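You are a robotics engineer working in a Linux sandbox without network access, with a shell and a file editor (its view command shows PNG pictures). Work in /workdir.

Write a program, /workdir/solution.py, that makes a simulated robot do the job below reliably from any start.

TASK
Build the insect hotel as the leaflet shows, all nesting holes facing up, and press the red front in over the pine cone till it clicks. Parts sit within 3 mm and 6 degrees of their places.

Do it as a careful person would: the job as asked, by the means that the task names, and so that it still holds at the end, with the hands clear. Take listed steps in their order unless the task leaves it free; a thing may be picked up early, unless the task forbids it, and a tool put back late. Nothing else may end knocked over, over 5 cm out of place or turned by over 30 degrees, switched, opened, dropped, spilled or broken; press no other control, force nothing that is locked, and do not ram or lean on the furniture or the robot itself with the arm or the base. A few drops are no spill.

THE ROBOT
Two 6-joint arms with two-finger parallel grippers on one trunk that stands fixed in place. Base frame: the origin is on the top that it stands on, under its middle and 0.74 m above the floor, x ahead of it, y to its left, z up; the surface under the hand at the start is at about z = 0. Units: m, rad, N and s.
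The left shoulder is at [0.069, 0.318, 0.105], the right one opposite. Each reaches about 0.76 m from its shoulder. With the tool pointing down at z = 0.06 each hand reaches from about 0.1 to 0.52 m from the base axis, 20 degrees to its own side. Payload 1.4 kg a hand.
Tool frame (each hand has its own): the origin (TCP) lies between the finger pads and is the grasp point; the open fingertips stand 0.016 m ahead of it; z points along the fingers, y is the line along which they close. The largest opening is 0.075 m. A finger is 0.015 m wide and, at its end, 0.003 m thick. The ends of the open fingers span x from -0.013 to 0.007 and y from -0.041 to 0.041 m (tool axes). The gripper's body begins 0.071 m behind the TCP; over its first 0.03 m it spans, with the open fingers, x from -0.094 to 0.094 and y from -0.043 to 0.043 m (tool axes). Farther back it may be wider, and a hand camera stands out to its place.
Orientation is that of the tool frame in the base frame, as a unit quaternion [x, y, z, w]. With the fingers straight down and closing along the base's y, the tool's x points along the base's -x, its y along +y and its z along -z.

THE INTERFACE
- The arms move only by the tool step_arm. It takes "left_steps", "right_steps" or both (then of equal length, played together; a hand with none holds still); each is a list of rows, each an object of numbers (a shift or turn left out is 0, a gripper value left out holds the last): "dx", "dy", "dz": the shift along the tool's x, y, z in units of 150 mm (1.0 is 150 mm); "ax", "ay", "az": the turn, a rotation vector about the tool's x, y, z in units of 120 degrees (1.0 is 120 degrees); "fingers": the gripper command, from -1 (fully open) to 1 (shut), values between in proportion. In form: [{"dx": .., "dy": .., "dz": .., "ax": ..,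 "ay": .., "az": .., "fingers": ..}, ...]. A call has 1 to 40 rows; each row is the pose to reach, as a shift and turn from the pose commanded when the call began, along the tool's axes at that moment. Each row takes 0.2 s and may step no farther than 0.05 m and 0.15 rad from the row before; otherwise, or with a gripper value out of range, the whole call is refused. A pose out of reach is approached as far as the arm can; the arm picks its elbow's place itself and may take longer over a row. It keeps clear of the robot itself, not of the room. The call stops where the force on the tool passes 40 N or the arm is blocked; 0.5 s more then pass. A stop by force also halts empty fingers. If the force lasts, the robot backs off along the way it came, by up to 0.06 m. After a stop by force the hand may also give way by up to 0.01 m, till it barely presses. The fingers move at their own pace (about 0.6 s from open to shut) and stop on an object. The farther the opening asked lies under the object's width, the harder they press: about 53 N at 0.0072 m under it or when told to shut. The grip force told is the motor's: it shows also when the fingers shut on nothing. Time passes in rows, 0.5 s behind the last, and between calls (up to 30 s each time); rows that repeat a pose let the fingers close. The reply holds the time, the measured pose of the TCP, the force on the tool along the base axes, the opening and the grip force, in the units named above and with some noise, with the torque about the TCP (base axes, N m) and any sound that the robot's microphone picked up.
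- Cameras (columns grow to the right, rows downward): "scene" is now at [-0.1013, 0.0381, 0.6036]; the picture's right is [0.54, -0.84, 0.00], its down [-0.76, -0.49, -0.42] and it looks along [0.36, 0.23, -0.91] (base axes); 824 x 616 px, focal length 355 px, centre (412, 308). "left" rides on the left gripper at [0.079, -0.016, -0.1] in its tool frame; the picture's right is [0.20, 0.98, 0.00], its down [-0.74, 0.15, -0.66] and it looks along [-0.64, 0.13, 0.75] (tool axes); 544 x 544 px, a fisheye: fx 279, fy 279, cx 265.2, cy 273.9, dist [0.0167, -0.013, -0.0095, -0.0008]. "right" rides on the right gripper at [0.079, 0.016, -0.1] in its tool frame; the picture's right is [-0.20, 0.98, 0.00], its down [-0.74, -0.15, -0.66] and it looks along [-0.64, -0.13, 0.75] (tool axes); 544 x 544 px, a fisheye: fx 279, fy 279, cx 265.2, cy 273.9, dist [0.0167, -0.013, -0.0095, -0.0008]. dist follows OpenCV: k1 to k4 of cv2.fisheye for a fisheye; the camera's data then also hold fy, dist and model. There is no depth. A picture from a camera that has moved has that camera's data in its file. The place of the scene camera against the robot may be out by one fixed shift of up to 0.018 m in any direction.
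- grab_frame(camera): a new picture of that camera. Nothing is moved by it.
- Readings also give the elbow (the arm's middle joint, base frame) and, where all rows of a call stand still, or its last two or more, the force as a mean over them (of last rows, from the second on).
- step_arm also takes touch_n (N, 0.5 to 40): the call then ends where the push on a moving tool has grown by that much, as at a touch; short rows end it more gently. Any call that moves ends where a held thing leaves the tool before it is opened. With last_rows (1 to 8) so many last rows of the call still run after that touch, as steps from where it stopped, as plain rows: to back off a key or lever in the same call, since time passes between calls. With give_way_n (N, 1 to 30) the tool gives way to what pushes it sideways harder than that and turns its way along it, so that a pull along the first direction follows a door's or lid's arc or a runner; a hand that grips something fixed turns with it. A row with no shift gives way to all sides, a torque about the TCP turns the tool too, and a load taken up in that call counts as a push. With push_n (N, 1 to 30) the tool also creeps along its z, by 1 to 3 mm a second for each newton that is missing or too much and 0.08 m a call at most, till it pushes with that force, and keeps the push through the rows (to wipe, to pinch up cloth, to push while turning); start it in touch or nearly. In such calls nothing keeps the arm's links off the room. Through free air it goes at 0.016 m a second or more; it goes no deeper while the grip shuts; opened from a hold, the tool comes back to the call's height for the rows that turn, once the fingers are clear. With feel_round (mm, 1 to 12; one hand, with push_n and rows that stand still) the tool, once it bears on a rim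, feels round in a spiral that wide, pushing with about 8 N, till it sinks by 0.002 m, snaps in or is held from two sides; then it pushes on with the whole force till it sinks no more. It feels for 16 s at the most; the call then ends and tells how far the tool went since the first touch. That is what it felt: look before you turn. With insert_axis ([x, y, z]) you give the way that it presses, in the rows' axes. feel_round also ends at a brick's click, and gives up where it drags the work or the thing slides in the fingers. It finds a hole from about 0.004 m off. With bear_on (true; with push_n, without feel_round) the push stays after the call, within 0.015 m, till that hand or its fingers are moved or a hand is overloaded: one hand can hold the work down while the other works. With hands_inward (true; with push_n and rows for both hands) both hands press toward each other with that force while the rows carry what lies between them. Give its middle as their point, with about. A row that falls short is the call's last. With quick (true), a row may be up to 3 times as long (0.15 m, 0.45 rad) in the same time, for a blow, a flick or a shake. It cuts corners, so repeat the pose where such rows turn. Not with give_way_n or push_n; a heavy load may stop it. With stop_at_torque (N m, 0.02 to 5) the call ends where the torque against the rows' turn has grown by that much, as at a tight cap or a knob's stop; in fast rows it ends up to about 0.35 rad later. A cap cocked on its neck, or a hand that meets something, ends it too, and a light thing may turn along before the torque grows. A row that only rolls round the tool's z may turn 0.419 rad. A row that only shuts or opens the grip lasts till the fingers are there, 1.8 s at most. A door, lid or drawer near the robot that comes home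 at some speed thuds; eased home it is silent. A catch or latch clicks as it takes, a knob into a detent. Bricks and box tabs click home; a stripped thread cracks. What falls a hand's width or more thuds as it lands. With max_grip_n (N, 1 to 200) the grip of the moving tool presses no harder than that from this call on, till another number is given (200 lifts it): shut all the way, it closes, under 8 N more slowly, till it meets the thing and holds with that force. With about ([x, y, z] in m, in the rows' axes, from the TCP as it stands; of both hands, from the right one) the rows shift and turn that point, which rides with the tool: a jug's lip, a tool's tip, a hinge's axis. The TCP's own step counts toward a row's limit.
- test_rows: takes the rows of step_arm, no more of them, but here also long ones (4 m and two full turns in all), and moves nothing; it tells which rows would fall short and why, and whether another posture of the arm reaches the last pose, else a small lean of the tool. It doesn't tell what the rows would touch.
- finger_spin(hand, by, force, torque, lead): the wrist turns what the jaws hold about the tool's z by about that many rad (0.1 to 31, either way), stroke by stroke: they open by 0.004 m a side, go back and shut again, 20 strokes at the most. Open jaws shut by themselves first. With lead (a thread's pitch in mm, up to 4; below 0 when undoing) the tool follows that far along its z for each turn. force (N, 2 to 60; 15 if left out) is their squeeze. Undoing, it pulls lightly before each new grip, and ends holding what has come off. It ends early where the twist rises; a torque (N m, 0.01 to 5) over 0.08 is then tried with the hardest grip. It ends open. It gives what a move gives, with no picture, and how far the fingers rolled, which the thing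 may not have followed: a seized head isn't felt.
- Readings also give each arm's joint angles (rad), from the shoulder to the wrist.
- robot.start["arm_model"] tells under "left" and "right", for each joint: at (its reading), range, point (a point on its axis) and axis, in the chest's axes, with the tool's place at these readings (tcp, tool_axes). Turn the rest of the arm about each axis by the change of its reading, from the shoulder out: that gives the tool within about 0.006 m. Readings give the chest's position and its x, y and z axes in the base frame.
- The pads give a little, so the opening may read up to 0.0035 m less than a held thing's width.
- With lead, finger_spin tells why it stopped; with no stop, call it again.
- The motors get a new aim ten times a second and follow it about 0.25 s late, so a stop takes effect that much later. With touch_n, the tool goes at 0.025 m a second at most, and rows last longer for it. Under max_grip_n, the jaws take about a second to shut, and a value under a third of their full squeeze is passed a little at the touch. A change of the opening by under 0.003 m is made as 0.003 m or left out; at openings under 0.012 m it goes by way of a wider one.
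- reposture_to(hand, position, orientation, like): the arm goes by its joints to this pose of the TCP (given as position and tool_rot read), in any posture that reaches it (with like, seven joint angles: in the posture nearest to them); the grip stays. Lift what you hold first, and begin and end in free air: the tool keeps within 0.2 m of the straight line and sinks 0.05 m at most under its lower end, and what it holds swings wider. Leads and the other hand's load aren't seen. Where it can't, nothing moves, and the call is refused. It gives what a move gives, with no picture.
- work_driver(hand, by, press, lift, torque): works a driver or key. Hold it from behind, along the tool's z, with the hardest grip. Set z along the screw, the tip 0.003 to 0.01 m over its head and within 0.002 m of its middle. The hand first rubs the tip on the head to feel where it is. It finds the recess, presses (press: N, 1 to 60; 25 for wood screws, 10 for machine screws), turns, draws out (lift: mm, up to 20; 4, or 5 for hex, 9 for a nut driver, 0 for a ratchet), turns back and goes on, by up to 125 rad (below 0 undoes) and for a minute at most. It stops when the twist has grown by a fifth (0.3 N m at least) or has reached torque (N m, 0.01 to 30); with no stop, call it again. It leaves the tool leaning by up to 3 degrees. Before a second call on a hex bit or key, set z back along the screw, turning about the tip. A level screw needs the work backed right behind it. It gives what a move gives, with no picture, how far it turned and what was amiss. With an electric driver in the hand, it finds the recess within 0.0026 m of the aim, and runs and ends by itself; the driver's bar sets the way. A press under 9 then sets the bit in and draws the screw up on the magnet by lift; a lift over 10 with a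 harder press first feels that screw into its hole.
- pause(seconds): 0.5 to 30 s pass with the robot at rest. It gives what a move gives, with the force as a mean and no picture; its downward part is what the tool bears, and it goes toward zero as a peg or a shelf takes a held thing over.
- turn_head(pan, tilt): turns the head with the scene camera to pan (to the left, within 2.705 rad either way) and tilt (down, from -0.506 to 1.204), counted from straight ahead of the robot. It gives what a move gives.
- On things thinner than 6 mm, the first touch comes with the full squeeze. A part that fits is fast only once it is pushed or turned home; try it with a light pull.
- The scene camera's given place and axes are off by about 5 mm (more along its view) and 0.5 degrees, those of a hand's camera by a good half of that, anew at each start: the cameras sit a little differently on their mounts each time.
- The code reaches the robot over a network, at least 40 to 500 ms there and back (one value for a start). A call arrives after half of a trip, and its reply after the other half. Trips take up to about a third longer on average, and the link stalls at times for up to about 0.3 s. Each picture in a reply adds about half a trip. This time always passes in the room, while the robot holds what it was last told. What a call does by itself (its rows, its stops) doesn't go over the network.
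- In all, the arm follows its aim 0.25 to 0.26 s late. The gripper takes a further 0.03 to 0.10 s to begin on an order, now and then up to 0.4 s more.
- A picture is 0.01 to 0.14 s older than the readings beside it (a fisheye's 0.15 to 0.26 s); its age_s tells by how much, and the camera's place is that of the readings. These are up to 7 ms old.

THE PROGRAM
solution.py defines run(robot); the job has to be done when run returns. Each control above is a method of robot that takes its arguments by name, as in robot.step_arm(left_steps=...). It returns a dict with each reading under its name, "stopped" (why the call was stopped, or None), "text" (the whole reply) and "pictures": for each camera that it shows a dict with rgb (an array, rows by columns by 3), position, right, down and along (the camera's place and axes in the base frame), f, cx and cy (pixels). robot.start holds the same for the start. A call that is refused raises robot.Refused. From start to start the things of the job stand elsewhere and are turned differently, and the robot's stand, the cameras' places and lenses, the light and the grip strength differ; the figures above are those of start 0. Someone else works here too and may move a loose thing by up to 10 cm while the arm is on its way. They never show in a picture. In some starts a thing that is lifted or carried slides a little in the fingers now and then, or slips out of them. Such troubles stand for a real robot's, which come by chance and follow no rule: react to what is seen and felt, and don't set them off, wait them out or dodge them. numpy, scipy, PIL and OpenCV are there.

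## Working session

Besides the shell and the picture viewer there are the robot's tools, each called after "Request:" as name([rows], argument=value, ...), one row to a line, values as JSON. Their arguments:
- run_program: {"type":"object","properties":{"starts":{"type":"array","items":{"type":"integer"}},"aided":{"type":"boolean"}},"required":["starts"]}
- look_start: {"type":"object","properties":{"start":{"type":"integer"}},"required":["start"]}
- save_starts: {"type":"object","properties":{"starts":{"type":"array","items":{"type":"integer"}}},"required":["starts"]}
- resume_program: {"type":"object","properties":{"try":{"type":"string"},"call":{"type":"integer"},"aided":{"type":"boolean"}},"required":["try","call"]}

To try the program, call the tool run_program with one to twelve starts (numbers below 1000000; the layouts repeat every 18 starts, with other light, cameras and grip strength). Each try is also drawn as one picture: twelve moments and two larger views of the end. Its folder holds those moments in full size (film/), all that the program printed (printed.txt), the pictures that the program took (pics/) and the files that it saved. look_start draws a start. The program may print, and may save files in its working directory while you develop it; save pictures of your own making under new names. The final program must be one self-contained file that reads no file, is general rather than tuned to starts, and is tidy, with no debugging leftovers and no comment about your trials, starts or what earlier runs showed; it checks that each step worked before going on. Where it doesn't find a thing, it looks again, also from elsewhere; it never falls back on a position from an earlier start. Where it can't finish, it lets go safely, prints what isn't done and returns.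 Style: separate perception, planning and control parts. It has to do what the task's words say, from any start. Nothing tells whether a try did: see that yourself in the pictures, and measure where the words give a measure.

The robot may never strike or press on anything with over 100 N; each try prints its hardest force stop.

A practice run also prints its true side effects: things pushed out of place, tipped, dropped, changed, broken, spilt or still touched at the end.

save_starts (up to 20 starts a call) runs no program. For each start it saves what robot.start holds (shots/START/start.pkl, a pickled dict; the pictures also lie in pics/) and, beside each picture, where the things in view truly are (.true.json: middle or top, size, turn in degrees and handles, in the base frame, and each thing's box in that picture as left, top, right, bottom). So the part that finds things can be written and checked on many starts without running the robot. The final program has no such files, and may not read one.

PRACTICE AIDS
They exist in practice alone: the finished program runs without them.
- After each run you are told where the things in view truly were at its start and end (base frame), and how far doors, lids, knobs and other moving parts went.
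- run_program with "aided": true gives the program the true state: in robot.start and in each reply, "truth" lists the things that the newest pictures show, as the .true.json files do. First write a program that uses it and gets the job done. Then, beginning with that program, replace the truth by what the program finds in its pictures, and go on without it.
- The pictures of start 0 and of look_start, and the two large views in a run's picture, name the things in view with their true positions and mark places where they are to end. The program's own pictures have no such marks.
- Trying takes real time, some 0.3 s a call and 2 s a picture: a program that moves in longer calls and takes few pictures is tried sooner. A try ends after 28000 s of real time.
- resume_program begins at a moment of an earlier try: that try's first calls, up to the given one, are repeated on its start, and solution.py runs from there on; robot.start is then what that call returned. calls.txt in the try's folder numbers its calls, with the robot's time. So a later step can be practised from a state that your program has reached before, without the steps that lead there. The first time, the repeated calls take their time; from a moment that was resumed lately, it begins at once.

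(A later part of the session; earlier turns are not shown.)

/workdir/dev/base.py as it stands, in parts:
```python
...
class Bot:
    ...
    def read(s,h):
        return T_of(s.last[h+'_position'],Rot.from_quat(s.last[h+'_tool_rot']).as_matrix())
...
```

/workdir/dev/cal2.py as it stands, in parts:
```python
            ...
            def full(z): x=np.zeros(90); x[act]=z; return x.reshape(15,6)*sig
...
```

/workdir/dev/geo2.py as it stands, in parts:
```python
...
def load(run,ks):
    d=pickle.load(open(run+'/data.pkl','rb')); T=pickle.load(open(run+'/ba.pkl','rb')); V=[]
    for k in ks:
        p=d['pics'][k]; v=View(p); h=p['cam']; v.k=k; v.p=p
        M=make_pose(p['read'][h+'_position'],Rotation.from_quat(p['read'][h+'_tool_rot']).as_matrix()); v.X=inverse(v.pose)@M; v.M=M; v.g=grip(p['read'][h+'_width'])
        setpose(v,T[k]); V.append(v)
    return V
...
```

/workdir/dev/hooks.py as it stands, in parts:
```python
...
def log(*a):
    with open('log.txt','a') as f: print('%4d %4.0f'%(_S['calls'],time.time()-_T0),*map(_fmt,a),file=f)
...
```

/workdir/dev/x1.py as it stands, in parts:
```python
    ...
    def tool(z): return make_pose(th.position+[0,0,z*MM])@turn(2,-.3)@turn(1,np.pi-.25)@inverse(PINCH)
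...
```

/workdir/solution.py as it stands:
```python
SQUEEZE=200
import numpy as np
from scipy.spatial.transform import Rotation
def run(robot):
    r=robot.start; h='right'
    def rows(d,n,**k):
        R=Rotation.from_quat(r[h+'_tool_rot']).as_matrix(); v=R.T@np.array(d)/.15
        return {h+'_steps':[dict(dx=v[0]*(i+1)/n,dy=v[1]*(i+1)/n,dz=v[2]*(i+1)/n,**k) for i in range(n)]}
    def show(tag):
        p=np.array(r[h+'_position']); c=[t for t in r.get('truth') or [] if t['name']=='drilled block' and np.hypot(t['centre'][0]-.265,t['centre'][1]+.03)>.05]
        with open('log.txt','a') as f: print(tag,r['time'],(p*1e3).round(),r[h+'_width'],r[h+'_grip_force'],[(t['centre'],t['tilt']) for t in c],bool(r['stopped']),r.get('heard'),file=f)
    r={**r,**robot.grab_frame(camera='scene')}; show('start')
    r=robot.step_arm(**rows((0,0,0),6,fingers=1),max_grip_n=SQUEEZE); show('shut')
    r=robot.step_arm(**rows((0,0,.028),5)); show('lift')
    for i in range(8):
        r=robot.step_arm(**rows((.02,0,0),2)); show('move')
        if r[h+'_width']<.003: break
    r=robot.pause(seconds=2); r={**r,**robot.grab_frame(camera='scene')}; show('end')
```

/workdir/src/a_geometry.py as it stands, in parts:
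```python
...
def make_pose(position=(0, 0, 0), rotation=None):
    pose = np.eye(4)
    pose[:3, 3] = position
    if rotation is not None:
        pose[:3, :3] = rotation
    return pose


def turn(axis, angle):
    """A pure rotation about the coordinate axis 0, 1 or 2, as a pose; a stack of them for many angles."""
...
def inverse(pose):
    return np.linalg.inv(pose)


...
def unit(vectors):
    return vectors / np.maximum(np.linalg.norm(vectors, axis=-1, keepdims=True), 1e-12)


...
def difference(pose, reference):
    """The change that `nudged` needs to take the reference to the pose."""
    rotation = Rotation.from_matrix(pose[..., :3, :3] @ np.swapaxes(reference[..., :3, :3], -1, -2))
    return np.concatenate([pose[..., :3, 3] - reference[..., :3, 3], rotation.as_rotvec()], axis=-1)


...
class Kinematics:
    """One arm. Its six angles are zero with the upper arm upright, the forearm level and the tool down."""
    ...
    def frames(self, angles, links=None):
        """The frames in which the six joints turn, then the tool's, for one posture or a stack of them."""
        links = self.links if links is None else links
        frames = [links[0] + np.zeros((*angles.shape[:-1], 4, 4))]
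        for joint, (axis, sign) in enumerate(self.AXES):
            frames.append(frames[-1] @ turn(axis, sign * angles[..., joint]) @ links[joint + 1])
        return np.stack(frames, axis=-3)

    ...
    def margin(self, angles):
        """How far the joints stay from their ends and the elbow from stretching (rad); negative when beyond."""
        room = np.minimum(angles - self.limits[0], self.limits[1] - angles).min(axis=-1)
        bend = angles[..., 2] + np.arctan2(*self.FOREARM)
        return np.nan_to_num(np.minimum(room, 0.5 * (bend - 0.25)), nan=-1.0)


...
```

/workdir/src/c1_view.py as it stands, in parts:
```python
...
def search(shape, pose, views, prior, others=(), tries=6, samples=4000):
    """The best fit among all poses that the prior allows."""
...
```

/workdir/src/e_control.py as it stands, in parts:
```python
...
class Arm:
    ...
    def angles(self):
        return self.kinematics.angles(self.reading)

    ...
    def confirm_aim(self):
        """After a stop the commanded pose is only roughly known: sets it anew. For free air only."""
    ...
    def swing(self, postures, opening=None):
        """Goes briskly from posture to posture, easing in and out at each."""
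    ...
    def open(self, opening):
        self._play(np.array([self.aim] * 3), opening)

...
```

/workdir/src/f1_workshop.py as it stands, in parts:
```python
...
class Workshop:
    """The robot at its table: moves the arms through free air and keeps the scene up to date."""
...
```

```bash
cd /workdir && cat src/a_geometry.py src/c2_calibration.py
```

```text
"""Builds the insect hotel of the leaflet with two arms.

The parts of this file: geometry and kinematics, the kit's shapes, perception,
planning, control and the job itself. Poses are 4 x 4 matrices in the base
frame, lengths are metres unless a comment says millimetres.
"""
import contextlib
import copy
import functools
import itertools

import cv2
import numpy as np
from scipy import ndimage
from scipy.spatial import ConvexHull
from scipy.spatial.transform import Rotation

# =============================================================================
# Geometry and kinematics
# =============================================================================

MM = 1e-3
DEG = np.pi / 180
HANDS = ("left", "right")
OTHER = {"left": "right", "right": "left"}


def make_pose(position=(0, 0, 0), rotation=None):
    pose = np.eye(4)
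    pose[:3, 3] = position
    if rotation is not None:
        pose[:3, :3] = rotation
    return pose


def turn(axis, angle):
    """A pure rotation about the coordinate axis 0, 1 or 2, as a pose; a stack of them for many angles."""
    pose = np.tile(np.eye(4), (*np.shape(angle), 1, 1))
    i, j = (axis + 1) % 3, (axis + 2) % 3
    pose[..., i, i] = pose[..., j, j] = np.cos(angle)
    pose[..., j, i] = np.sin(angle)
    pose[..., i, j] = -pose[..., j, i]
    return pose


def shift(x=0.0, y=0.0, z=0.0):
    return make_pose((x, y, z))


def level_pose(x, y, z, yaw):
    return shift(x, y, z) @ turn(2, yaw)


def yaw_of(pose):
    return np.arctan2(pose[1, 0], pose[0, 0])


def inverse(pose):
    return np.linalg.inv(pose)


def apply(pose, points):
    """The points carried by a pose, or by each of a stack of poses."""
    origin = pose[:3, 3] if pose.ndim == 2 else pose[..., None, :3, 3]
    return np.asarray(points) @ np.swapaxes(pose[..., :3, :3], -1, -2) + origin


def unit(vectors):
    return vectors / np.maximum(np.linalg.norm(vectors, axis=-1, keepdims=True), 1e-12)


def nudged(pose, change):
    """The pose shifted by change[:3] and turned about its own origin by change[3:], in base axes."""
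    change = np.asarray(change, float)
    result = pose + np.zeros((*change.shape[:-1], 4, 4))
    result[..., :3, :3] = Rotation.from_rotvec(change[..., 3:]).as_matrix() @ pose[..., :3, :3]
    result[..., :3, 3] += change[..., :3]
    return result


def difference(pose, reference):
    """The change that `nudged` needs to take the reference to the pose."""
    rotation = Rotation.from_matrix(pose[..., :3, :3] @ np.swapaxes(reference[..., :3, :3], -1, -2))
    return np.concatenate([pose[..., :3, 3] - reference[..., :3, 3], rotation.as_rotvec()], axis=-1)


def gap(pose, reference):
    """The distance and the angle between two poses."""
    change = difference(pose, reference)
    return np.linalg.norm(change[..., :3], axis=-1), np.linalg.norm(change[..., 3:], axis=-1)


def spread(position, angle, axes=None):
    """The information matrix of a pose known to these standard deviations along the given axes."""
    sigma = np.concatenate([np.broadcast_to(position, 3), np.broadcast_to(angle, 3)])
    basis = np.eye(6) if axes is None else np.kron(np.eye(2), axes[:3, :3])
    return basis @ np.diag(sigma ** -2.0) @ basis.T


def carried(information, source, target):
    """What is known about the source pose, as information about a target pose that is rigid with it."""
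    lever = np.eye(6)
    lever[:3, 3:] = np.cross(np.eye(3), source[:3, 3] - target[:3, 3]).T
    return lever.T @ information @ lever


def spread_out(points, first, count):
    """The indices of so many points that lie far from each other, beginning with the given one."""
    chosen = [first]
    while len(chosen) < min(count, len(points)):
        chosen.append(np.linalg.norm(points[:, None] - points[chosen], axis=2).min(axis=1).argmax())
    return chosen


class Kinematics:
    """One arm. Its six angles are zero with the upper arm upright, the forearm level and the tool down."""

    SHOULDER, UPPER_ARM, FOREARM, WRIST = 0.02, 0.264, (0.245, 0.06), 0.074
    TOOL = np.array([0.044, 0.0, 0.1663])
    AXES = [(2, 1), (1, 1), (1, 1), (1, 1), (0, -1), (2, -1)]
    JOINTS = [0, 1, 3, 4, 5, 6]

    def __init__(self, hand, start):
        model = start["arm_model"][hand]
        self.base = np.add(start["chest position"], [*model["point"][0][:2], model["point"][1][2]])
        mirror = np.sign(model["axis"][0][2])
        signs = np.array([mirror, 1, 1, 1, mirror, mirror])
        zero = np.array([0, 0, 1, 1, 1, 0]) * np.pi / 2
        self.limits = np.sort((np.array(model["range"])[self.JOINTS].T - zero) * signs, axis=0)
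        self.links = np.array([make_pose(self.base), shift(self.SHOULDER), shift(z=self.UPPER_ARM),
                               shift(self.FOREARM[0], 0, self.FOREARM[1]), shift(z=-self.WRIST), shift(),
                               turn(1, np.pi) @ make_pose(self.TOOL)])

    def frames(self, angles, links=None):
        """The frames in which the six joints turn, then the tool's, for one posture or a stack of them."""
        links = self.links if links is None else links
        frames = [links[0] + np.zeros((*angles.shape[:-1], 4, 4))]
        for joint, (axis, sign) in enumerate(self.AXES):
            frames.append(frames[-1] @ turn(axis, sign * angles[..., joint]) @ links[joint + 1])
        return np.stack(frames, axis=-3)

    def tool(self, angles):
        return self.frames(angles)[..., -1, :, :]

    def axes(self, frames):
        return np.stack([sign * frames[..., joint, :3, axis] for joint, (axis, sign) in enumerate(self.AXES)], axis=-2)

    def torques(self, angles, point, force):
        """The joint torques with which the arm exerts this force at this point."""
        frames = self.frames(angles)
        return np.sum(np.cross(point - frames[:6, :3, 3], force) * self.axes(frames), axis=-1)

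    def angles(self, tool):
        """The angles for a tool pose or a stack of them; NaN beyond the arm's length."""
        rotation = tool[..., :3, :3]
        wrist = tool[..., :3, 3] - rotation @ self.TOOL - self.base
        swing = np.arctan2(wrist[..., 1], wrist[..., 0])
        cos, sin = np.cos(swing)[..., None], np.sin(swing)[..., None]
        rotation = rotation * [-1, 1, -1]
        outward = cos * rotation[..., 0, :] + sin * rotation[..., 1, :]
        across = cos * rotation[..., 1, :] - sin * rotation[..., 0, :]
        pitch = np.arctan2(outward[..., 2], rotation[..., 2, 2])
        lean = np.arcsin(np.clip(across[..., 2], -1, 1))
        roll = -np.arctan2(across[..., 0], across[..., 1])
        x = np.hypot(wrist[..., 0], wrist[..., 1]) - self.SHOULDER + self.WRIST * np.sin(pitch)
        z = wrist[..., 2] + self.WRIST * np.cos(pitch)
        upper, fore = self.UPPER_ARM, np.hypot(*self.FOREARM)
        with np.errstate(invalid="ignore"):
            bend = np.arccos((x * x + z * z - upper ** 2 - fore ** 2) / (2 * upper * fore))
        shoulder = np.arctan2(x, z) - np.arctan2(fore * np.sin(bend), upper + fore * np.cos(bend))
        elbow = bend - np.arctan2(*self.FOREARM)
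        return np.stack([swing, shoulder, elbow, pitch - shoulder - elbow, lean, roll], axis=-1)

    def margin(self, angles):
        """How far the joints stay from their ends and the elbow from stretching (rad); negative when beyond."""
        room = np.minimum(angles - self.limits[0], self.limits[1] - angles).min(axis=-1)
        bend = angles[..., 2] + np.arctan2(*self.FOREARM)
        return np.nan_to_num(np.minimum(room, 0.5 * (bend - 0.25)), nan=-1.0)


class Solid:
    """A convex body, given by its corners."""

    def __init__(self, corners):
        self.corners = np.asarray(corners, float)
        self.hull = ConvexHull(self.corners)
        first = np.unique(self.hull.equations.round(6) + 0.0, axis=0, return_index=True)[1]
        self.planes = self.hull.equations[first]

    def distance(self, points):
        """A lower bound of the distance to the body; negative inside."""
        return (points @ self.planes[:, :3].T + self.planes[:, 3]).max(axis=-1)

    def hides(self, points, eye, grown):
        """Which lines of sight from the points to the eye pass through the body, grown by so much."""
        start = points @ self.planes[:, :3].T + self.planes[:, 3] - grown
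        slope = self.planes[:, :3] @ eye + self.planes[:, 3] - grown - start
        crossing = -start / np.where(np.abs(slope) < 1e-12, 1e-12, slope)
        enters = np.where(slope <= -1e-12, crossing, 0.0).max(axis=1)
        leaves = np.where(slope > -1e-12, crossing, 1.0).min(axis=1)
        return np.maximum(enters, 0.0) < np.minimum(leaves, 1.0)

    def edges(self):
        """Each edge's two ends and the normals of its two faces."""
        normals = self.hull.equations[:, :3]
        for face, neighbours in enumerate(self.hull.neighbors):
            for corner, other in enumerate(neighbours):
                if other > face and normals[face] @ normals[other] < 0.99999:
                    start, end = self.corners[np.delete(self.hull.simplices[face], corner)]
                    yield start, end, normals[face], normals[other]


def prism(outline, bottom, top):
    """An upright prism over a convex outline, all in millimetres."""
    return Solid([(x * MM, y * MM, z * MM) for x, y in outline for z in (bottom, top)])


def box(xs, ys, zs):
    """A box between two values along each axis, in millimetres."""
    return prism(itertools.product(xs, ys), *zs)


def turned_body(profile, centre=(0, 0), sides=28):
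    """A body of revolution about an upright axis from (radius, height) pairs, in millimetres."""
    angles = np.arange(sides) * 2 * np.pi / sides
    return Solid([((centre[0] + r * np.cos(a)) * MM, (centre[1] + r * np.sin(a)) * MM, z * MM)
                  for r, z in profile for a in angles])


class Shape:
    """A union of convex solids, with sample points along all edges that a camera can see on it.

    `holes` are (x, y, z, radius) in millimetres: round openings in a face that looks up.
    """

    def __init__(self, solids, holes=(), spacing=3 * MM):
        self.solids = solids
        self.holes = np.reshape(holes, (-1, 4)) * MM
        self.corners = np.vstack([solid.corners for solid in solids])
        self.radius = np.linalg.norm(self.corners, axis=1).max()
        rows = []
        for solid in solids:
            for start, end, first, second in solid.edges():
                count = max(1, round(np.linalg.norm(end - start) / spacing))
                for share in (np.arange(count) + 0.5) / count:
                    rows.append([start + share * (end - start), unit(end - start), first, second])
        rows = list(np.array(rows)[self._stands_out(np.array(rows))])
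        for x, y, z, radius in self.holes:
            for angle in np.linspace(0, 2 * np.pi, max(4, round(2 * np.pi * radius / spacing)), endpoint=False):
                cos, sin = np.cos(angle), np.sin(angle)
                rows.append([(x + radius * cos, y + radius * sin, z), (-sin, cos, 0), (0, 0, 1), (0, 0, 1)])
        self.points, self.tangents, self.first, self.second = np.array(rows, float).transpose(1, 0, 2)
        bend = np.sum(self.first * self.second, axis=1)
        self.on_hole = bend > 0.999999
        self.smooth = (bend > 0.85) & ~self.on_hole

    def _stands_out(self, rows):
        """Which edge samples are not mere seams between two solids."""
        points, first, second = rows[:, 0], rows[:, 2], rows[:, 3]
        bend = np.sum(first * second, axis=1, keepdims=True)
        beside = [points + 0.2 * MM * unit(a - bend * b) - 0.02 * MM * b for a, b in ((first, second), (second, first))]
        return (self.distance(beside[0]) > 0) & (self.distance(beside[1]) > 0)

    def distance(self, points):
        return np.min([solid.distance(points) for solid in self.solids], axis=0)

    def hides(self, points, eye, grown=0.0):
        return np.any([solid.hides(points, eye, grown) for solid in self.solids], axis=0)

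    def visible(self, eye):
        """The indices of the edge samples that show as edges from this point."""
        sight = unit(eye - self.points)
        first, second = np.sum(sight * self.first, axis=1), np.sum(sight * self.second, axis=1)
        outline = first * second < 0
        crease = ~self.smooth & (np.minimum(first, second) > np.where(self.on_hole, 0.25, 0.05))
        chosen = np.flatnonzero(outline | crease)
        return chosen[~self.hides(self.points[chosen], eye, -0.15 * MM)]


class Calibration:
    """Where an arm's tool and camera truly are for given joint readings, learnt from views of known shapes.

    Each link may be out by a small shift and turn, and the joints bend under the arm's weight.
    """

    MASSES = np.array([1.24, 0.85, 0.85, 0.6])
    UNEXPLAINED = np.diag([0.3 * MM] * 3 + [0.0015] * 3) ** 2

    def __init__(self, kinematics, mount):
        self.kinematics, self.mount = kinematics, mount
        links = np.tile([2 * MM] * 3 + [0.01] * 3, (7, 1))
        links[0, :3] = 12 * MM, 12 * MM, 4 * MM
        for joint, (axis, _) in enumerate(Kinematics.AXES):
            links[joint, 3 + axis] = 0.015 if joint < 3 else 0.035
        self.prior = np.diag(np.concatenate([links.ravel(), [1e-4, 0.003, 0.003, 0.015, 0.015, 1e-4]]) ** -2.0)
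        self.information = self.prior
        self.errors = np.zeros(48)
        self.links = kinematics.links
        self.sightings = []

    def _weight_torques(self, angles):
        frames = self.kinematics.frames(angles)
        joints = frames[..., :3, 3]
        centres = np.stack([joints[..., pair, :].mean(axis=-2) for pair in ([1, 2], [2, 3], [4, 5], [5, 6])], axis=-2)
        borne = self.MASSES * (np.arange(4) >= np.array([0, 0, 1, 2, 3, 4])[:, None])
        levers = borne @ centres - borne.sum(axis=1, keepdims=True) * joints[..., :6, :]
        return np.sum(np.cross(levers, [0, 0, -9.81]) * self.kinematics.axes(frames), axis=-1)

    def frames(self, angles):
        return self.kinematics.frames(angles + self.errors[42:] * self._weight_torques(angles), self.links)

    def tool(self, angles):
        return self.frames(angles)[..., -1, :, :]

    def camera(self, angles):
        return self.tool(angles) @ self.mount

    def angles(self, tool, rounds=4):
        """The readings at which the tool truly has this pose, or each of a stack; NaN if there are none."""
        ideal = angles = self.kinematics.angles(tool)
        for _ in range(rounds):
            angles = angles + ideal - self.kinematics.angles(self.tool(angles))
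        return angles

    def _jacobian(self, angles):
        """How the camera's pose changes with each of the errors."""
        frames = self.frames(angles)
        levers = (frames[-1] @ self.mount)[:3, 3] - frames[:, :3, 3]
        columns = []
        for frame, lever in zip(frames, levers):
            axes = frame[:3, :3].T
            columns += [np.hstack([axes, 0 * axes]), np.hstack([np.cross(axes, lever), axes])]
        axes = self.kinematics.axes(frames) * self._weight_torques(angles)[:, None]
        return np.vstack(columns + [np.hstack([np.cross(axes, levers[:6]), axes])]).T

    def certainty(self, angles):
        """The information about the camera's pose at these readings."""
        jacobian = self._jacobian(angles)
        return np.linalg.inv(jacobian @ np.linalg.solve(self.information, jacobian.T) + 9 * self.UNEXPLAINED)

    def learn(self, angles, camera, information):
        """Takes in one measured pose of the camera."""
        self.sightings.append((angles, camera, information @ np.linalg.inv(np.eye(6) + self.UNEXPLAINED @ information)))
        self.solve()

    def solve(self):
        for _ in range(3 if len(self.sightings) < 10 else 1):
            self.information, pull = self.prior.copy(), -self.prior @ self.errors
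            for angles, camera, weight in self.sightings:
                miss, jacobian = difference(camera, self.camera(angles)), self._jacobian(angles)
                if len(self.sightings) > 6:
                    weight = weight / max(1.0, np.sqrt(miss @ weight @ miss / 16))
                self.information += jacobian.T @ weight @ jacobian
                pull += jacobian.T @ weight @ miss
            self.errors = self.errors + np.linalg.solve(self.information, pull)
            self.links = self.kinematics.links @ nudged(np.eye(4), self.errors[:42].reshape(7, 6))
```

```bash
cd /workdir && cat dev/mis.sh dev/seg.sh dev/build.sh; grep -h "  ! " runs/015_start*/log.txt | cut -c1-330 | grep -v "snap" | head -40
```

```text
#!/bin/bash
# mis.sh RUN : mishaps of all starts of a run
for d in /workdir/runs/$(printf %03d $1)_start*; do echo "== ${d##*start} $(tail -1 $d/log.txt)"; grep "MISHAP\|GIVEN\|  ! \|Error\|forget\|NOT DONE" $d/log.txt | sed 's/^ *\([0-9]*\) *[0-9]* */\1 /' | cut -c1-${W:-100} | uniq -f1 -c | sed 's/^ *1 //; s/^ *\([0-9]*\) \([0-9]\)/\1x \2/' | head -${N:-14}; done
#!/bin/bash
# seg.sh RUN START FROM TO
awk -v a=$3 -v b=$4 '$1>=a && $1<=b' /workdir/runs/$(printf %03d $1)_start$2/log.txt | grep -v "examined\|  marks\|bearings\|  thing\| mount \| plan \|${X:-zzzz}" | sed 's/^ *\([0-9]*\) *[0-9]* */\1 /; s/\(\.[0-9]\)[0-9]\( \|\]\)/\1\2/g; s/TRUE-believed/T/; s/ \[\]//' | cut -c1-${W:-140}
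#!/bin/bash
# build.sh [final]
cd /workdir
if [ "$1" = final ]; then cat src/*.py | grep -v '# dev$' > solution.py; else cat src/*.py dev/hooks.py $1 > solution.py; fi
python -c "compile(open('solution.py').read(),'solution.py','exec')"
 204  639   ! left 6 left hand out of reach, approached as far as the arm can: row 3 (row 3: the arm would meet the robot's body; short by 0.004 m and 0.0 rad)
 205  643   ! left 30 left hand out of reach, approached as far as the arm can: row 8 (row 8: the arm would meet the robot's body; short by 0.006 m and 0.0 rad)
 206  647   ! left 30 left hand out of reach, approached as far as the arm can: row 6 (row 6: the arm would meet the robot's body; short by 0.003 m and 0.0 rad)
 207  651   ! left 30 left hand out of reach, approached as far as the arm can: row 6 (row 6: the arm would meet the robot's body; short by 0.006 m and 0.0 rad)
 216  677   ! left 15 left hand out of reach, approached as far as the arm can: row 14 (row 14: the arm would meet the robot's body; short by 0.004 m and 0.0 rad)
 223  690   ! left 2 left hand out of reach, approached as far as the arm can: row 1 (row 1: the arm would meet the robot's body; short by 0.003 m and 0.017 rad)
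 224  691   ! left 2 left hand out of reach, approached as far as the arm can: row 1 (row 1: the arm would meet the robot's body; short by 0.008 m and 0.035 rad)
 225  693   ! left 27 left hand out of reach, approached as far as the arm can: row 1 (row 1: the arm would meet the robot's body; short by 0.004 m and 0.017 rad)
 255  770   ! left 15 left hand out of reach, approached as far as the arm can: row 6 (row 6: the arm would meet the robot's body; short by 0.007 m and 0.0 rad)
 264  790   ! left 15 left hand out of reach, approached as far as the arm can: row 5 (row 5: the arm would meet the robot's body; short by 0.003 m and 0.0 rad)
 293  859   ! left 2 left hand out of reach, approached as far as the arm can: row 1 (row 1: the arm would meet the robot's body; short by 0.005 m and 0.017 rad)
 294  860   ! left 2 left hand out of reach, approached as far as the arm can: row 1 (row 1: the arm would meet the robot's body; short by 0.005 m and 0.017 rad)
 295  862   ! left 2 left hand out of reach, approached as far as the arm can: row 1 (row 1: the arm would meet the robot's body; short by 0.006 m and 0.017 rad)
 296  863   ! left 25 left hand out of reach, approached as far as the arm can: row 1 (row 1: the arm would meet the robot's body; short by 0.003 m and 0.0 rad)
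 301  871   ! left 7 left hand out of reach, approached as far as the arm can: row 6 (row 6: the arm would meet the robot's body; short by 0.006 m and 0.0 rad)
 302  872   ! left 2 left hand out of reach, approached as far as the arm can: row 1 (row 1: the arm would meet the robot's body; short by 0.006 m and 0.017 rad)
 303  873   ! left 2 left hand out of reach, approached as far as the arm can: row 1 (row 1: the arm would meet the robot's body; short by 0.006 m and 0.017 rad)
 304  874   ! left 2 left hand out of reach, approached as far as the arm can: row 1 (row 1: the arm would meet the robot's body; short by 0.005 m and 0.017 rad)
 305  876   ! left 27 left hand out of reach, approached as far as the arm can: row 2 (row 2: the arm would meet the robot's body; short by 0.005 m and 0.0 rad)
 359 1010   ! left 15 left hand out of reach, approached as far as the arm can: row 13 (row 13: the arm would meet the robot's body; short by 0.004 m and 0.0 rad)
 379 1063   ! left 6 left hand out of reach, approached as far as the arm can: row 4 (row 4: the arm would meet the robot's body; short by 0.004 m and 0.0 rad)
 380 1067   ! left 29 left hand out of reach, approached as far as the arm can: row 6 (row 6: the arm would meet the robot's body; short by 0.006 m and 0.0 rad)
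 381 1071   ! left 29 left hand out of reach, approached as far as the arm can: row 6 (row 6: the arm would meet the robot's body; short by 0.006 m and 0.0 rad)
 382 1075   ! left 29 left hand out of reach, approached as far as the arm can: row 5 (row 5: the arm would meet the robot's body; short by 0.005 m and 0.0 rad)
 389 1097   ! left 6 left hand out of reach, approached as far as the arm can: row 4 (row 4: the arm would meet the robot's body; short by 0.004 m and 0.0 rad)
 390 1101   ! left 29 left hand out of reach, approached as far as the arm can: row 6 (row 6: the arm would meet the robot's body; short by 0.005 m and 0.0 rad)
 391 1106   ! left 29 left hand out of reach, approached as far as the arm can: row 6 (row 6: the arm would meet the robot's body; short by 0.005 m and 0.0 rad)
 392 1109   ! left 29 left hand out of reach, approached as far as the arm can: row 5 (row 5: the arm would meet the robot's body; short by 0.005 m and 0.0 rad)
 399 1132   ! left 6 left hand out of reach, approached as far as the arm can: row 5 (row 5: the arm would meet the robot's body; short by 0.007 m and 0.0 rad)
 400 1136   ! left 29 left hand out of reach, approached as far as the arm can: row 6 (row 6: the arm would meet the robot's body; short by 0.005 m and 0.0 rad)
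 401 1139   ! left 29 left hand out of reach, approached as far as the arm can: row 5 (row 5: the arm would meet the robot's body; short by 0.003 m and 0.0 rad)
 402 1143   ! left 29 left hand out of reach, approached as far as the arm can: row 5 (row 5: the arm would meet the robot's body; short by 0.005 m and 0.0 rad)
 172  504   ! left 6 stopped: stopped in row 6 (left hand): the held thing left the tool; the commanded pose is now the measured one
 194  549   ! left 23 stopped: stopped in row 6 (left hand): the held thing left the tool; the commanded pose is now the measured one heard: thud
 232  636   ! left 8 left hand out of reach, approached as far as the arm can: row 3 (row 3: the arm would meet the robot's body; short by 0.004 m and 0.0 rad)
 265  705   ! left 8 left hand out of reach, approached as far as the arm can: row 4 (row 4: the arm would meet the robot's body; short by 0.007 m and 0.0 rad)
 376  972   ! right 40 stopped: stopped in row 8 (right hand): the held thing left the tool; the commanded pose is now the measured one heard: thud
 528 1319   ! left 5 left hand out of reach, approached as far as the arm can: row 3 (row 3: the arm would meet the robot's body; short by 0.004 m and 0.0 rad)
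 529 1319   ! left 2 left hand out of reach, approached as far as the arm can: row 1 (row 1: the arm would meet the robot's body; short by 0.005 m and 0.0 rad)
 530 1320   ! left 2 left hand out of reach, approached as far as the arm can: row 1 (row 1: the arm would meet the robot's body; short by 0.005 m and 0.0 rad)
```

```bash
cd /workdir && ls runs/015_start18 runs/015_start18/film; dev/seg.sh 15 18 196 207; dev/seg.sh 15 18 212 226;  dev/seg.sh 15 23 228 234; dev/seg.sh 15 23 524 530
```

```text
runs/015_start18:
calls.txt
film
film.png
log.txt
pics
printed.txt
solution.py
views

runs/015_start18/film:
00_0s.png
01_51s.png
02_152s.png
03_290s.png
04_465s.png
05_629s.png
06_770s.png
07_895s.png
08_1055s.png
09_1207s.png
10_1389s.png
11_1475s.png
196 at grasp [-1.2 -0.2 -2.6] T [1.1 -0.6 0.9] tilt 0
197 shut 22.6 24 [-1.5 -0.2 -2.8 0.0 2.8 0.1]
199 in hand 0.883 70 [-0.8 0.3 -0.2 2.0 5.9 -2.9] 67
201 in hand 0.821 70 [-0.0 0.1 0.3 -0.3 1.5 -1.1] 68
201 hotel 0.787 530 [0.1 -1.2 -0.3 -2.8 -3.7 -12.6] 68
202 start [-0.1 0.7 0.4] room -20.5
203 reached [0.7 -0.0 39.4] [-4.1 0.1 38.0] [-3.5 -19.9 -0.8] [1.2, -0.2, 0.8]
204 ! left 6 left hand out of reach, approached as far as the arm can: row 3 (row 3: the arm would meet the robot's body; short by 0.004 m a
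204 reached [1.2 0.4 32.6] [-2.0 0.0 20.0] [-0.8 -22.1 -4.0] [1.4, 0.6, 0.2]
205 ! left 30 left hand out of reach, approached as far as the arm can: row 8 (row 8: the arm would meet the robot's body; short by 0.006 m 
205 reached [0.3 2.2 32.8] [-2.0 0.0 20.0] [-17.2 -17.4 -3.7] [1.6, -0.3, 0.3]
206 ! left 30 left hand out of reach, approached as far as the arm can: row 6 (row 6: the arm would meet the robot's body; short by 0.003 m 
206 reached [0.1 2.8 31.1] [-2.0 0.0 20.0] [-6.2 -9.8 -1.3] [1.4, -1.3, -0.4]
207 ! left 30 left hand out of reach, approached as far as the arm can: row 6 (row 6: the arm would meet the robot's body; short by 0.006 m 
207 reached [-0.2 2.8 30.7] [-2.0 0.0 20.0] [-14.4 -3.4 -7.1] [0.4, -3.1, 0.0]
212 start [10.4 -2.1 10.1] room -20.4
216 ! left 15 left hand out of reach, approached as far as the arm can: row 14 (row 14: the arm would meet the robot's body; short by 0.004 
216 reached [37.8 3.4 61.5] [-4.1 0.0 38.0] [9.8 -157.2 -3.3] [-0.7, -1.9, 21.9]
220 in hand 0.839 70 [5.1 -0.2 -3.9 0.0 220.7 1.2] 70
220 hotel 0.788 497 [-0.3 -0.0 -0.1 -1.0 -4.1 -1.9] 70
221 start [7.3 -3.4 9.8] room -43.9
223 ! left 2 left hand out of reach, approached as far as the arm can: row 1 (row 1: the arm would meet the robot's body; short by 0.003 m a
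224 ! left 2 left hand out of reach, approached as far as the arm can: row 1 (row 1: the arm would meet the robot's body; short by 0.008 m a
225 ! left 27 left hand out of reach, approached as far as the arm can: row 1 (row 1: the arm would meet the robot's body; short by 0.004 m 
225 reached [23.3 -5.5 65.8] [-4.2 0.0 38.0] [-19.8 -45.6 -11.0] [-0.1, -2.3, 6.8]
226 MISHAP the bamboo tube doesn't go in
229 closely bamboo tube <166.9 152.3 9.6 yaw-168.2 lean-88.8,-0.9 LYING> 0.8 1 [-0.3 -1.9 -1.0 -0.3 -0.0 -4.3] 69
232 ! left 8 left hand out of reach, approached as far as the arm can: row 3 (row 3: the arm would meet the robot's body; short by 0.004 m a
232 at grasp [-0.4 0.5 22.3] T [-1.3 2.2 2.4] tilt 90
233 MISHAP the fingers don't get round the bamboo tube
524 hotel 0.894 357 [0.8 -0.4 -0.2 2.2 1.1 -28.1] 147
524 SEATED reed bundle 0.626 [0.9 -0.4 -3.2 24.3 26.0 1.7] T [0.1 0.6 -0.0] tilt 0 147
524 LEG bamboo tube left <166.4 152.9 9.1 yaw-165.7 lean-88.8,-0.9 LYING> grasp <140.4 152.5 20.9 yaw1.1 lean29.2,0.3 DOWN> to None
526 closely bamboo tube <166.5 152.6 8.9 yaw-162.9 lean-88.7,-1.1 LYING> 0.827 1 [0.1 -0.2 -0.2 -0.3 -1.2 1.8] 148
528 ! left 5 left hand out of reach, approached as far as the arm can: row 3 (row 3: the arm would meet the robot's body; short by 0.004 m a
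529 ! left 2 left hand out of reach, approached as far as the arm can: row 1 (row 1: the arm would meet the robot's body; short by 0.005 m a
530 ! left 2 left hand out of reach, approached as far as the arm can: row 1 (row 1: the arm would meet the robot's body; short by 0.005 m a
```

View /workdir/runs/015_start18/film.png

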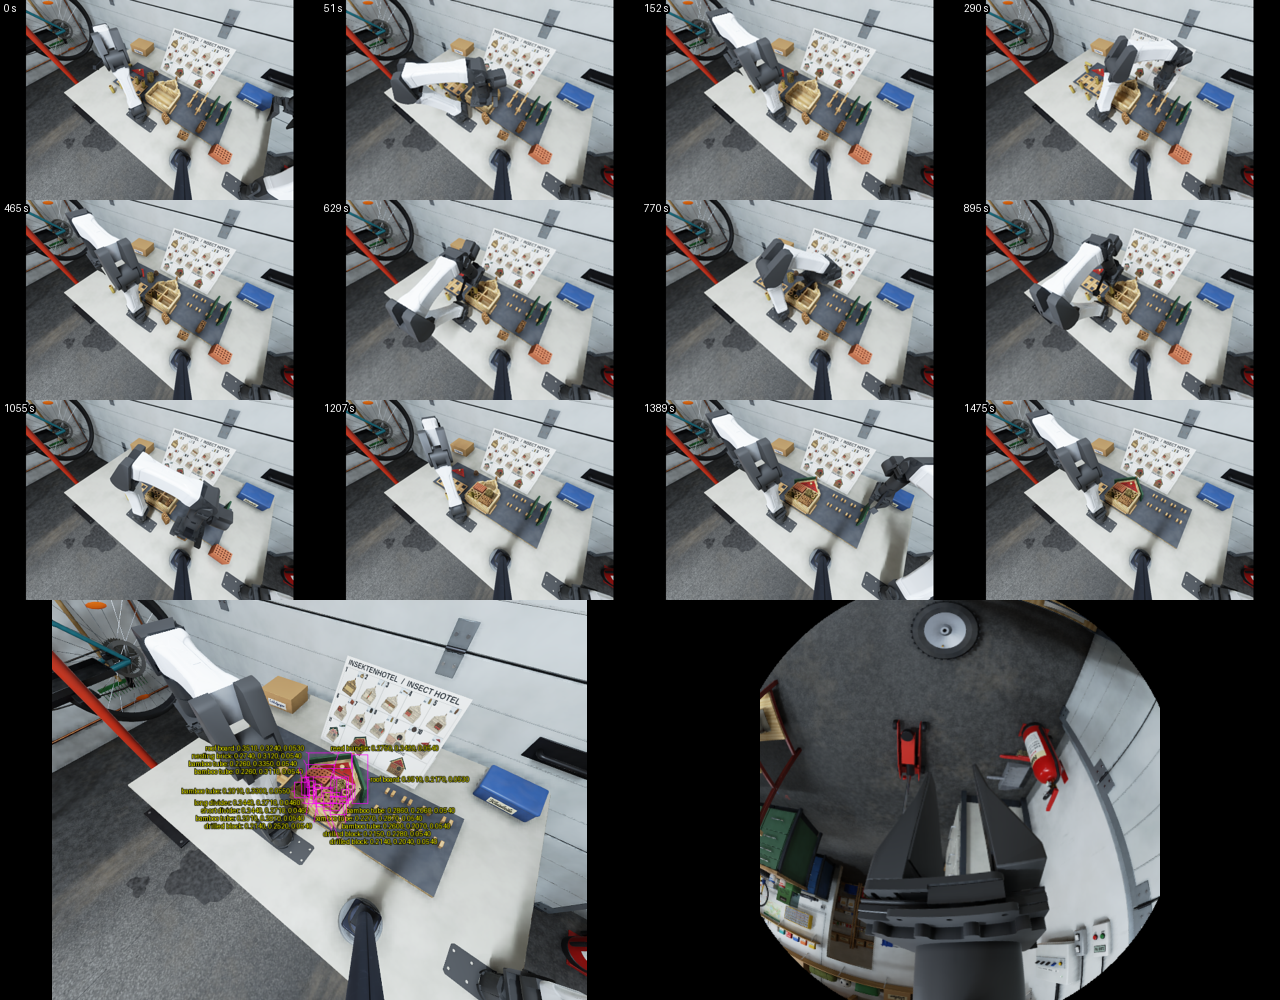

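```bash
cd /workdir && cat > dev/x3.py <<'EOF'
def _run(robot):
    shop=Workshop(robot); rng=np.random.default_rng(_START); out=[]
    for arm in shop.arms:
        arm.swing([arm.aim - [0, 0.3, 0, 0, 0, 0], arm.rest], 0.035); arm.confirm_aim()
    arm=shop.arms[_START%2]; K=arm.kinematics; s=1 if arm.hand=='left' else -1
    home=np.array([-.4*s,0.1,0.0,-0.1,0,0]); arm.swing([home]); arm.aim_is_known=False; arm.confirm_aim()
    t0=time.time()
    while time.time()-t0<420:
        az=s*rng.uniform(-1.6,1.2); z=rng.uniform(.01,.16); 
        R=turn(2,az)@turn(1,rng.uniform(-.7,.7))@turn(0,rng.uniform(-.6,.6))@turn(2,rng.uniform(-2,2))@turn(1,np.pi)
        rs=np.linspace(.32,.06,27)
        T=np.array([make_pose([K.base[0]+r*np.cos(az),K.base[1]+r*np.sin(az),z])@R for r in rs]); q=K.angles(T); ok=K.margin(q)>.03
        if not ok[0]: continue
        n=len(ok) if ok.all() else ok.argmin()
        if n<8: continue
        ch=difference(inverse(K.tool(arm.aim))@T[:n],np.eye(4))
        rows=[dict(zip(("dx","dy","dz","ax","ay","az"),r)) for r in (ch/np.repeat([.15,120*DEG],3)).tolist()]
        t1=time.time()
        try: r=robot.test_rows(**{arm.hand+'_steps':rows})
        except robot.Refused as e: log('refused',e); continue
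        out.append((q[:n],r['text']))
        if len(out)<4: log(time.time()-t1,{k:v for k,v in r.items() if k!='pictures'})
    pickle.dump((arm.hand,out),open('probe.pkl','wb'))
EOF
dev/build.sh dev/x3.py
```

```text
(no output)
```

Request:
run_program(starts=[0,1], aided=true)

```text
start 0: the program ran to its end; ended at 546 s after 1537 calls; force stops 0; side effects: none; picture: runs/018_start0/film.png
truly, at the start (base frame, m): short divider middle [0.35, 0.105, 0.038], turned 0.0 degrees; long divider middle [0.35, 0.045, 0.038], turned 0.0 degrees; bamboo tube middle [0.161, 0.562, 0.046], turned -135.0 degrees; bamboo tube middle [0.102, 0.595, 0.034], turned -171.0 degrees; bamboo tube middle [0.122, 0.463, 0.034], turned 95.0 degrees; bamboo tube middle [0.146, 0.385, 0.034], turned -48.0 degrees; bamboo tube middle [0.3, 0.649, 0.046], turned -177.0 degrees; bamboo tube middle [0.375, 0.716, 0.012], turned 179.0 degrees; bamboo tube middle [0.255, 0.5, 0.046], turned -150.0 degrees; bamboo tube middle [0.255, 0.44, 0.046], turned -100.0 degrees; drilled block middle [0.136, 0.174, 0.034], turned 155.0 degrees; drilled block middle [0.109, 0.046, 0.034], turned 7.0 degrees; drilled block middle [0.202, -0.01, 0.046], turned -90.0 degrees; nesting brick middle [0.134, -0.141, 0.034], turned 88.0 degrees; reed bundle middle [0.335, 0.44, 0.046], turned -90.0 degrees; pine cone middle [0.408, 0.445, 0.033], turned -90.0 degrees
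truly, at the end (base frame, m): short divider middle [0.35, 0.105, 0.038], turned 0.0 degrees; long divider middle [0.35, 0.045, 0.038], turned 0.0 degrees; bamboo tube middle [0.161, 0.562, 0.046], turned -135.0 degrees; bamboo tube middle [0.102, 0.595, 0.034], turned -171.0 degrees; bamboo tube middle [0.122, 0.463, 0.034], turned 95.0 degrees; bamboo tube middle [0.146, 0.385, 0.034], turned -48.0 degrees; bamboo tube middle [0.3, 0.649, 0.046], turned -177.0 degrees; bamboo tube middle [0.375, 0.716, 0.012], turned 179.0 degrees; bamboo tube middle [0.255, 0.5, 0.046], turned -150.0 degrees; bamboo tube middle [0.255, 0.44, 0.046], turned -100.0 degrees; drilled block middle [0.136, 0.174, 0.034], turned 155.0 degrees; drilled block middle [0.109, 0.046, 0.034], turned 7.0 degrees; drilled block middle [0.202, -0.01, 0.046], turned -90.0 degrees; nesting brick middle [0.134, -0.141, 0.034], turned 88.0 degrees; reed bundle middle [0.335, 0.44, 0.046], turned -90.0 degrees; pine cone middle [0.408, 0.445, 0.033], turned -90.0 degrees

start 1: the program ran to its end; ended at 309 s after 2599 calls; force stops 0; side effects: none; picture: runs/018_start1/film.png
truly, at the start (base frame, m): short divider middle [0.4, 0.055, 0.038], turned 0.0 degrees; long divider middle [0.4, -0.005, 0.038], turned 0.0 degrees; bamboo tube middle [0.164, 0.567, 0.034], turned 38.0 degrees; bamboo tube middle [0.233, 0.613, 0.046], turned 91.0 degrees; bamboo tube middle [0.164, 0.478, 0.012], turned 90.0 degrees; bamboo tube middle [0.17, 0.422, 0.012], turned -88.0 degrees; bamboo tube middle [0.342, 0.611, 0.046], turned -37.0 degrees; bamboo tube middle [0.533, 0.525, 0.012], turned 90.0 degrees; bamboo tube middle [0.305, 0.45, 0.046], turned -150.0 degrees;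 bamboo tube middle [0.288, 0.082, 0.046], turned 119.0 degrees; drilled block middle [0.145, 0.121, 0.034], turned -174.0 degrees; drilled block middle [0.176, 0.2, 0.034], turned -41.0 degrees; drilled block middle [0.158, -0.019, 0.034], turned -170.0 degrees; nesting brick middle [0.244, -0.166, 0.046], turned 66.0 degrees; reed bundle middle [0.367, 0.363, 0.046], turned -137.0 degrees; pine cone middle [0.444, 0.356, 0.033], turned -112.0 degrees
truly, at the end (base frame, m): short divider middle [0.4, 0.055, 0.038], turned 0.0 degrees; long divider middle [0.4, -0.005, 0.038], turned 0.0 degrees; bamboo tube middle [0.164, 0.567, 0.034], turned 38.0 degrees; bamboo tube middle [0.233, 0.613, 0.046], turned 91.0 degrees; bamboo tube middle [0.164, 0.478, 0.012], turned 90.0 degrees; bamboo tube middle [0.17, 0.422, 0.012], turned -88.0 degrees; bamboo tube middle [0.342, 0.611, 0.046], turned -37.0 degrees; bamboo tube middle [0.533, 0.525, 0.012], turned 90.0 degrees; bamboo tube middle [0.305, 0.45, 0.046], turned -150.0 degrees; bamboo tube middle [0.288, 0.082, 0.046], turned 119.0 degrees; drilled block middle [0.145, 0.121, 0.034], turned -174.0 degrees; drilled block middle [0.176, 0.2, 0.034], turned -41.0 degrees; drilled block middle [0.158, -0.019, 0.034], turned -170.0 degrees; nesting brick middle [0.244, -0.166, 0.046], turned 66.0 degrees; reed bundle middle [0.367, 0.363, 0.046], turned -137.0 degrees; pine cone middle [0.444, 0.356, 0.033], turned -112.0 degrees
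```

```bash
cd /workdir && head -c 1500 runs/018_start0/log.txt; python - <<'EOF'
import pickle,re,collections
for s in (0,1):
    h,o=pickle.load(open(f'/workdir/runs/018_start{s}/probe.pkl','rb')); print(h,len(o))
    c=collections.Counter(re.sub(r'[\d.]+(, [\d.]+)*','#',t)[:200] for q,t in o)
    for k,v in c.most_common(6): print(v,k)
EOF
```

```text
   9   13 0.351 {'stopped': None, 'text': "left hand would fall short: row 19, 20, 21, 22, 23, 24, 25, 26, 27 (row 19: the arm would meet the robot's body; short by 0.012 m and 0.0 rad; no clear posture reaches the last pose from here)", 'left hand would fall short': "row 19, 20, 21, 22, 23, 24, 25, 26, 27 (row 19: the arm would meet the robot's body; short by 0.012 m and 0.0 rad; no clear posture reaches the last pose from here)", 'truth': [{'name': 'short divider', 'centre': [0.35, 0.105, 0.038], 'size': [0.117, 0.009, 0.052], 'yaw': 0.0, 'tilt': 0, 'foot_top_z': [0.012, 0.064]}, {'name': 'long divider', 'centre': [0.35, 0.045, 0.038], 'size': [0.165, 0.009, 0.052], 'yaw': 0.0, 'tilt': 0, 'foot_top_z': [0.012, 0.064]}, {'name': 'bamboo tube', 'centre': [0.161, 0.562, 0.046], 'size': [0.024, 0.024, 0.068], 'yaw': -135.0, 'tilt': 0, 'foot_top_z': [0.012, 0.08]}, {'name': 'bamboo tube', 'centre': [0.102, 0.595, 0.034], 'size': [0.024, 0.024, 0.068], 'yaw': -171.0, 'tilt': 0, 'foot_top_z': [0.0, 0.068]}, {'name': 'bamboo tube', 'centre': [0.122, 0.463, 0.034], 'size': [0.024, 0.024, 0.068], 'yaw': 95.0, 'tilt': 0, 'foot_top_z': [0.0, 0.068]}, {'name': 'bamboo tube', 'centre': [0.146, 0.385, 0.034], 'size': [0.024, 0.024, 0.068], 'yaw': -48.0, 'tilt': 0, 'foot_top_z': [0.0, 0.068]}, {'name': 'bamboo tube', 'centre': [0.3, 0.649, 0.046], 'size': [0.024, 0.024, 0.068], 'yaw': -177.0, 'tilt': 0, 'foot_top_z': [0.012, 0.08]},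 {'name': 'bamboo tube', 'centre': [0.375, 0.716, 0.012], left 1529
924 left hand would fall short: row # (row #: the arm would meet the robot's body; short by # m and # rad; no clear posture reaches the last pose from here)
400 every row is in reach
52 left hand would fall short: row # (row #: the arm would meet the robot's body; short by # m and # rad; no clear posture reaches the last pose from here; it does with the tool turned by [-#, -#] rad ab
43 left hand would fall short: row # (row #: the arm would meet the robot's body; short by # m and # rad; no clear posture reaches the last pose from here; it does with the tool turned by [#] rad about t
39 left hand would fall short: row # (row #: the arm would meet the robot's body; short by # m and # rad; no clear posture reaches the last pose from here; it does with the tool turned by [#, -#] rad abo
34 left hand would fall short: row # (row #: the arm would meet the robot's body; short by # m and # rad; no clear posture reaches the last pose from here; it does with the tool turned by [-#] rad about 
right 2591
1575 right hand would fall short: row # (row #: the arm would meet the robot's body; short by # m and # rad; no clear posture reaches the last pose from here)
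641 every row is in reach
108 right hand would fall short: row # (row #: the arm would meet the robot's body; short by # m and # rad; no clear posture reaches the last pose from here; it does with the tool turned by [-#, -#] rad a
75 right hand would fall short: row # (row #: the arm would meet the robot's body; short by # m and # rad; no clear posture reaches the last pose from here; it does with the tool turned by [-#] rad about
61 right hand would fall short: row # (row #: the arm would meet the robot's body; short by # m and # rad; no clear posture reaches the last pose from here; it does with the tool turned by [#, -#] rad ab
42 right hand would fall short: row # (row #: the arm would meet the robot's body; short by # m and # rad; no clear posture reaches the last pose from here; it does with the tool turned by [#] rad about 
```

```bash
cd /workdir && cat > dev/keep.py <<'EOF'
import pickle,re,collections,sys
exec(open('/workdir/src/a_geometry.py').read())
D=[]
for s in (0,1):
    h,o=pickle.load(open(f'/workdir/runs/018_start{s}/probe.pkl','rb'))
    st=pickle.load(open(f'/workdir/shots/{s}/start.pkl','rb')); K=Kinematics(h,st)
    for q,t in o:
        m=re.search(r"\(row (\d+): ([^;]*); short by ([\d.]+) m and ([\d.]+)",t)
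        if m and 'body' not in m[2]: continue
        k=int(m[1])-1 if m else len(q)
        if k==0: continue
        F=K.frames(q)
        if m:
            T=F[k,-1].copy(); d=unit(F[0,-1,:3,3]-T[:3,3]); T[:3,3]+=d*float(m[3]); B=K.frames(K.angles(T))
        D.append(dict(hand=h,F=F,k=k,B=B if m else None,short=float(m[3]) if m else None,base=K.base,q=q))
if __name__=='__main__':
    print(len(D),D[0]['base'],D[-1]['base'],np.percentile([d['short'] for d in D if d['short']],[0,5,50,95,100]))
    img=np.full((700,1400,3),255,np.uint8)
    for d in D:
        if d['B'] is None: continue
        p=d['B'][-1,:3,3]*1e3; c=int(p[2]/160*255)
        cv2.circle(img,(int(700-p[1]),int(350-p[0])),1,(255-c,0,c),-1)
        r=np.hypot(*(p[:2]-d['base'][:2]*1e3))
        if abs(p[1])>280: cv2.circle(img,(int(2*r),int(700-2*p[2])),1,(0,0,0),-1)
        else: cv2.circle(img,(int(700+2*r),int(700-2*p[2])),1,(0,0,0),-1)
    for y in range(-600,601,100): cv2.line(img,(700-y,0),(700-y,700),(220,220,220),1)
    for x in range(0,301,100): cv2.line(img,(0,350-x),(1400,350-x),(220,220,220),1); cv2.line(img,(0,700-x),(1400,700-x),(220,220,220),1)
    cv2.imwrite('/tmp/k.png',img)
EOF
python dev/keep.py
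```

```text
3909 [0.06   0.2999 0.1048] [ 0.0601 -0.3002  0.105 ] [0.003 0.004 0.008 0.013 0.013]
```

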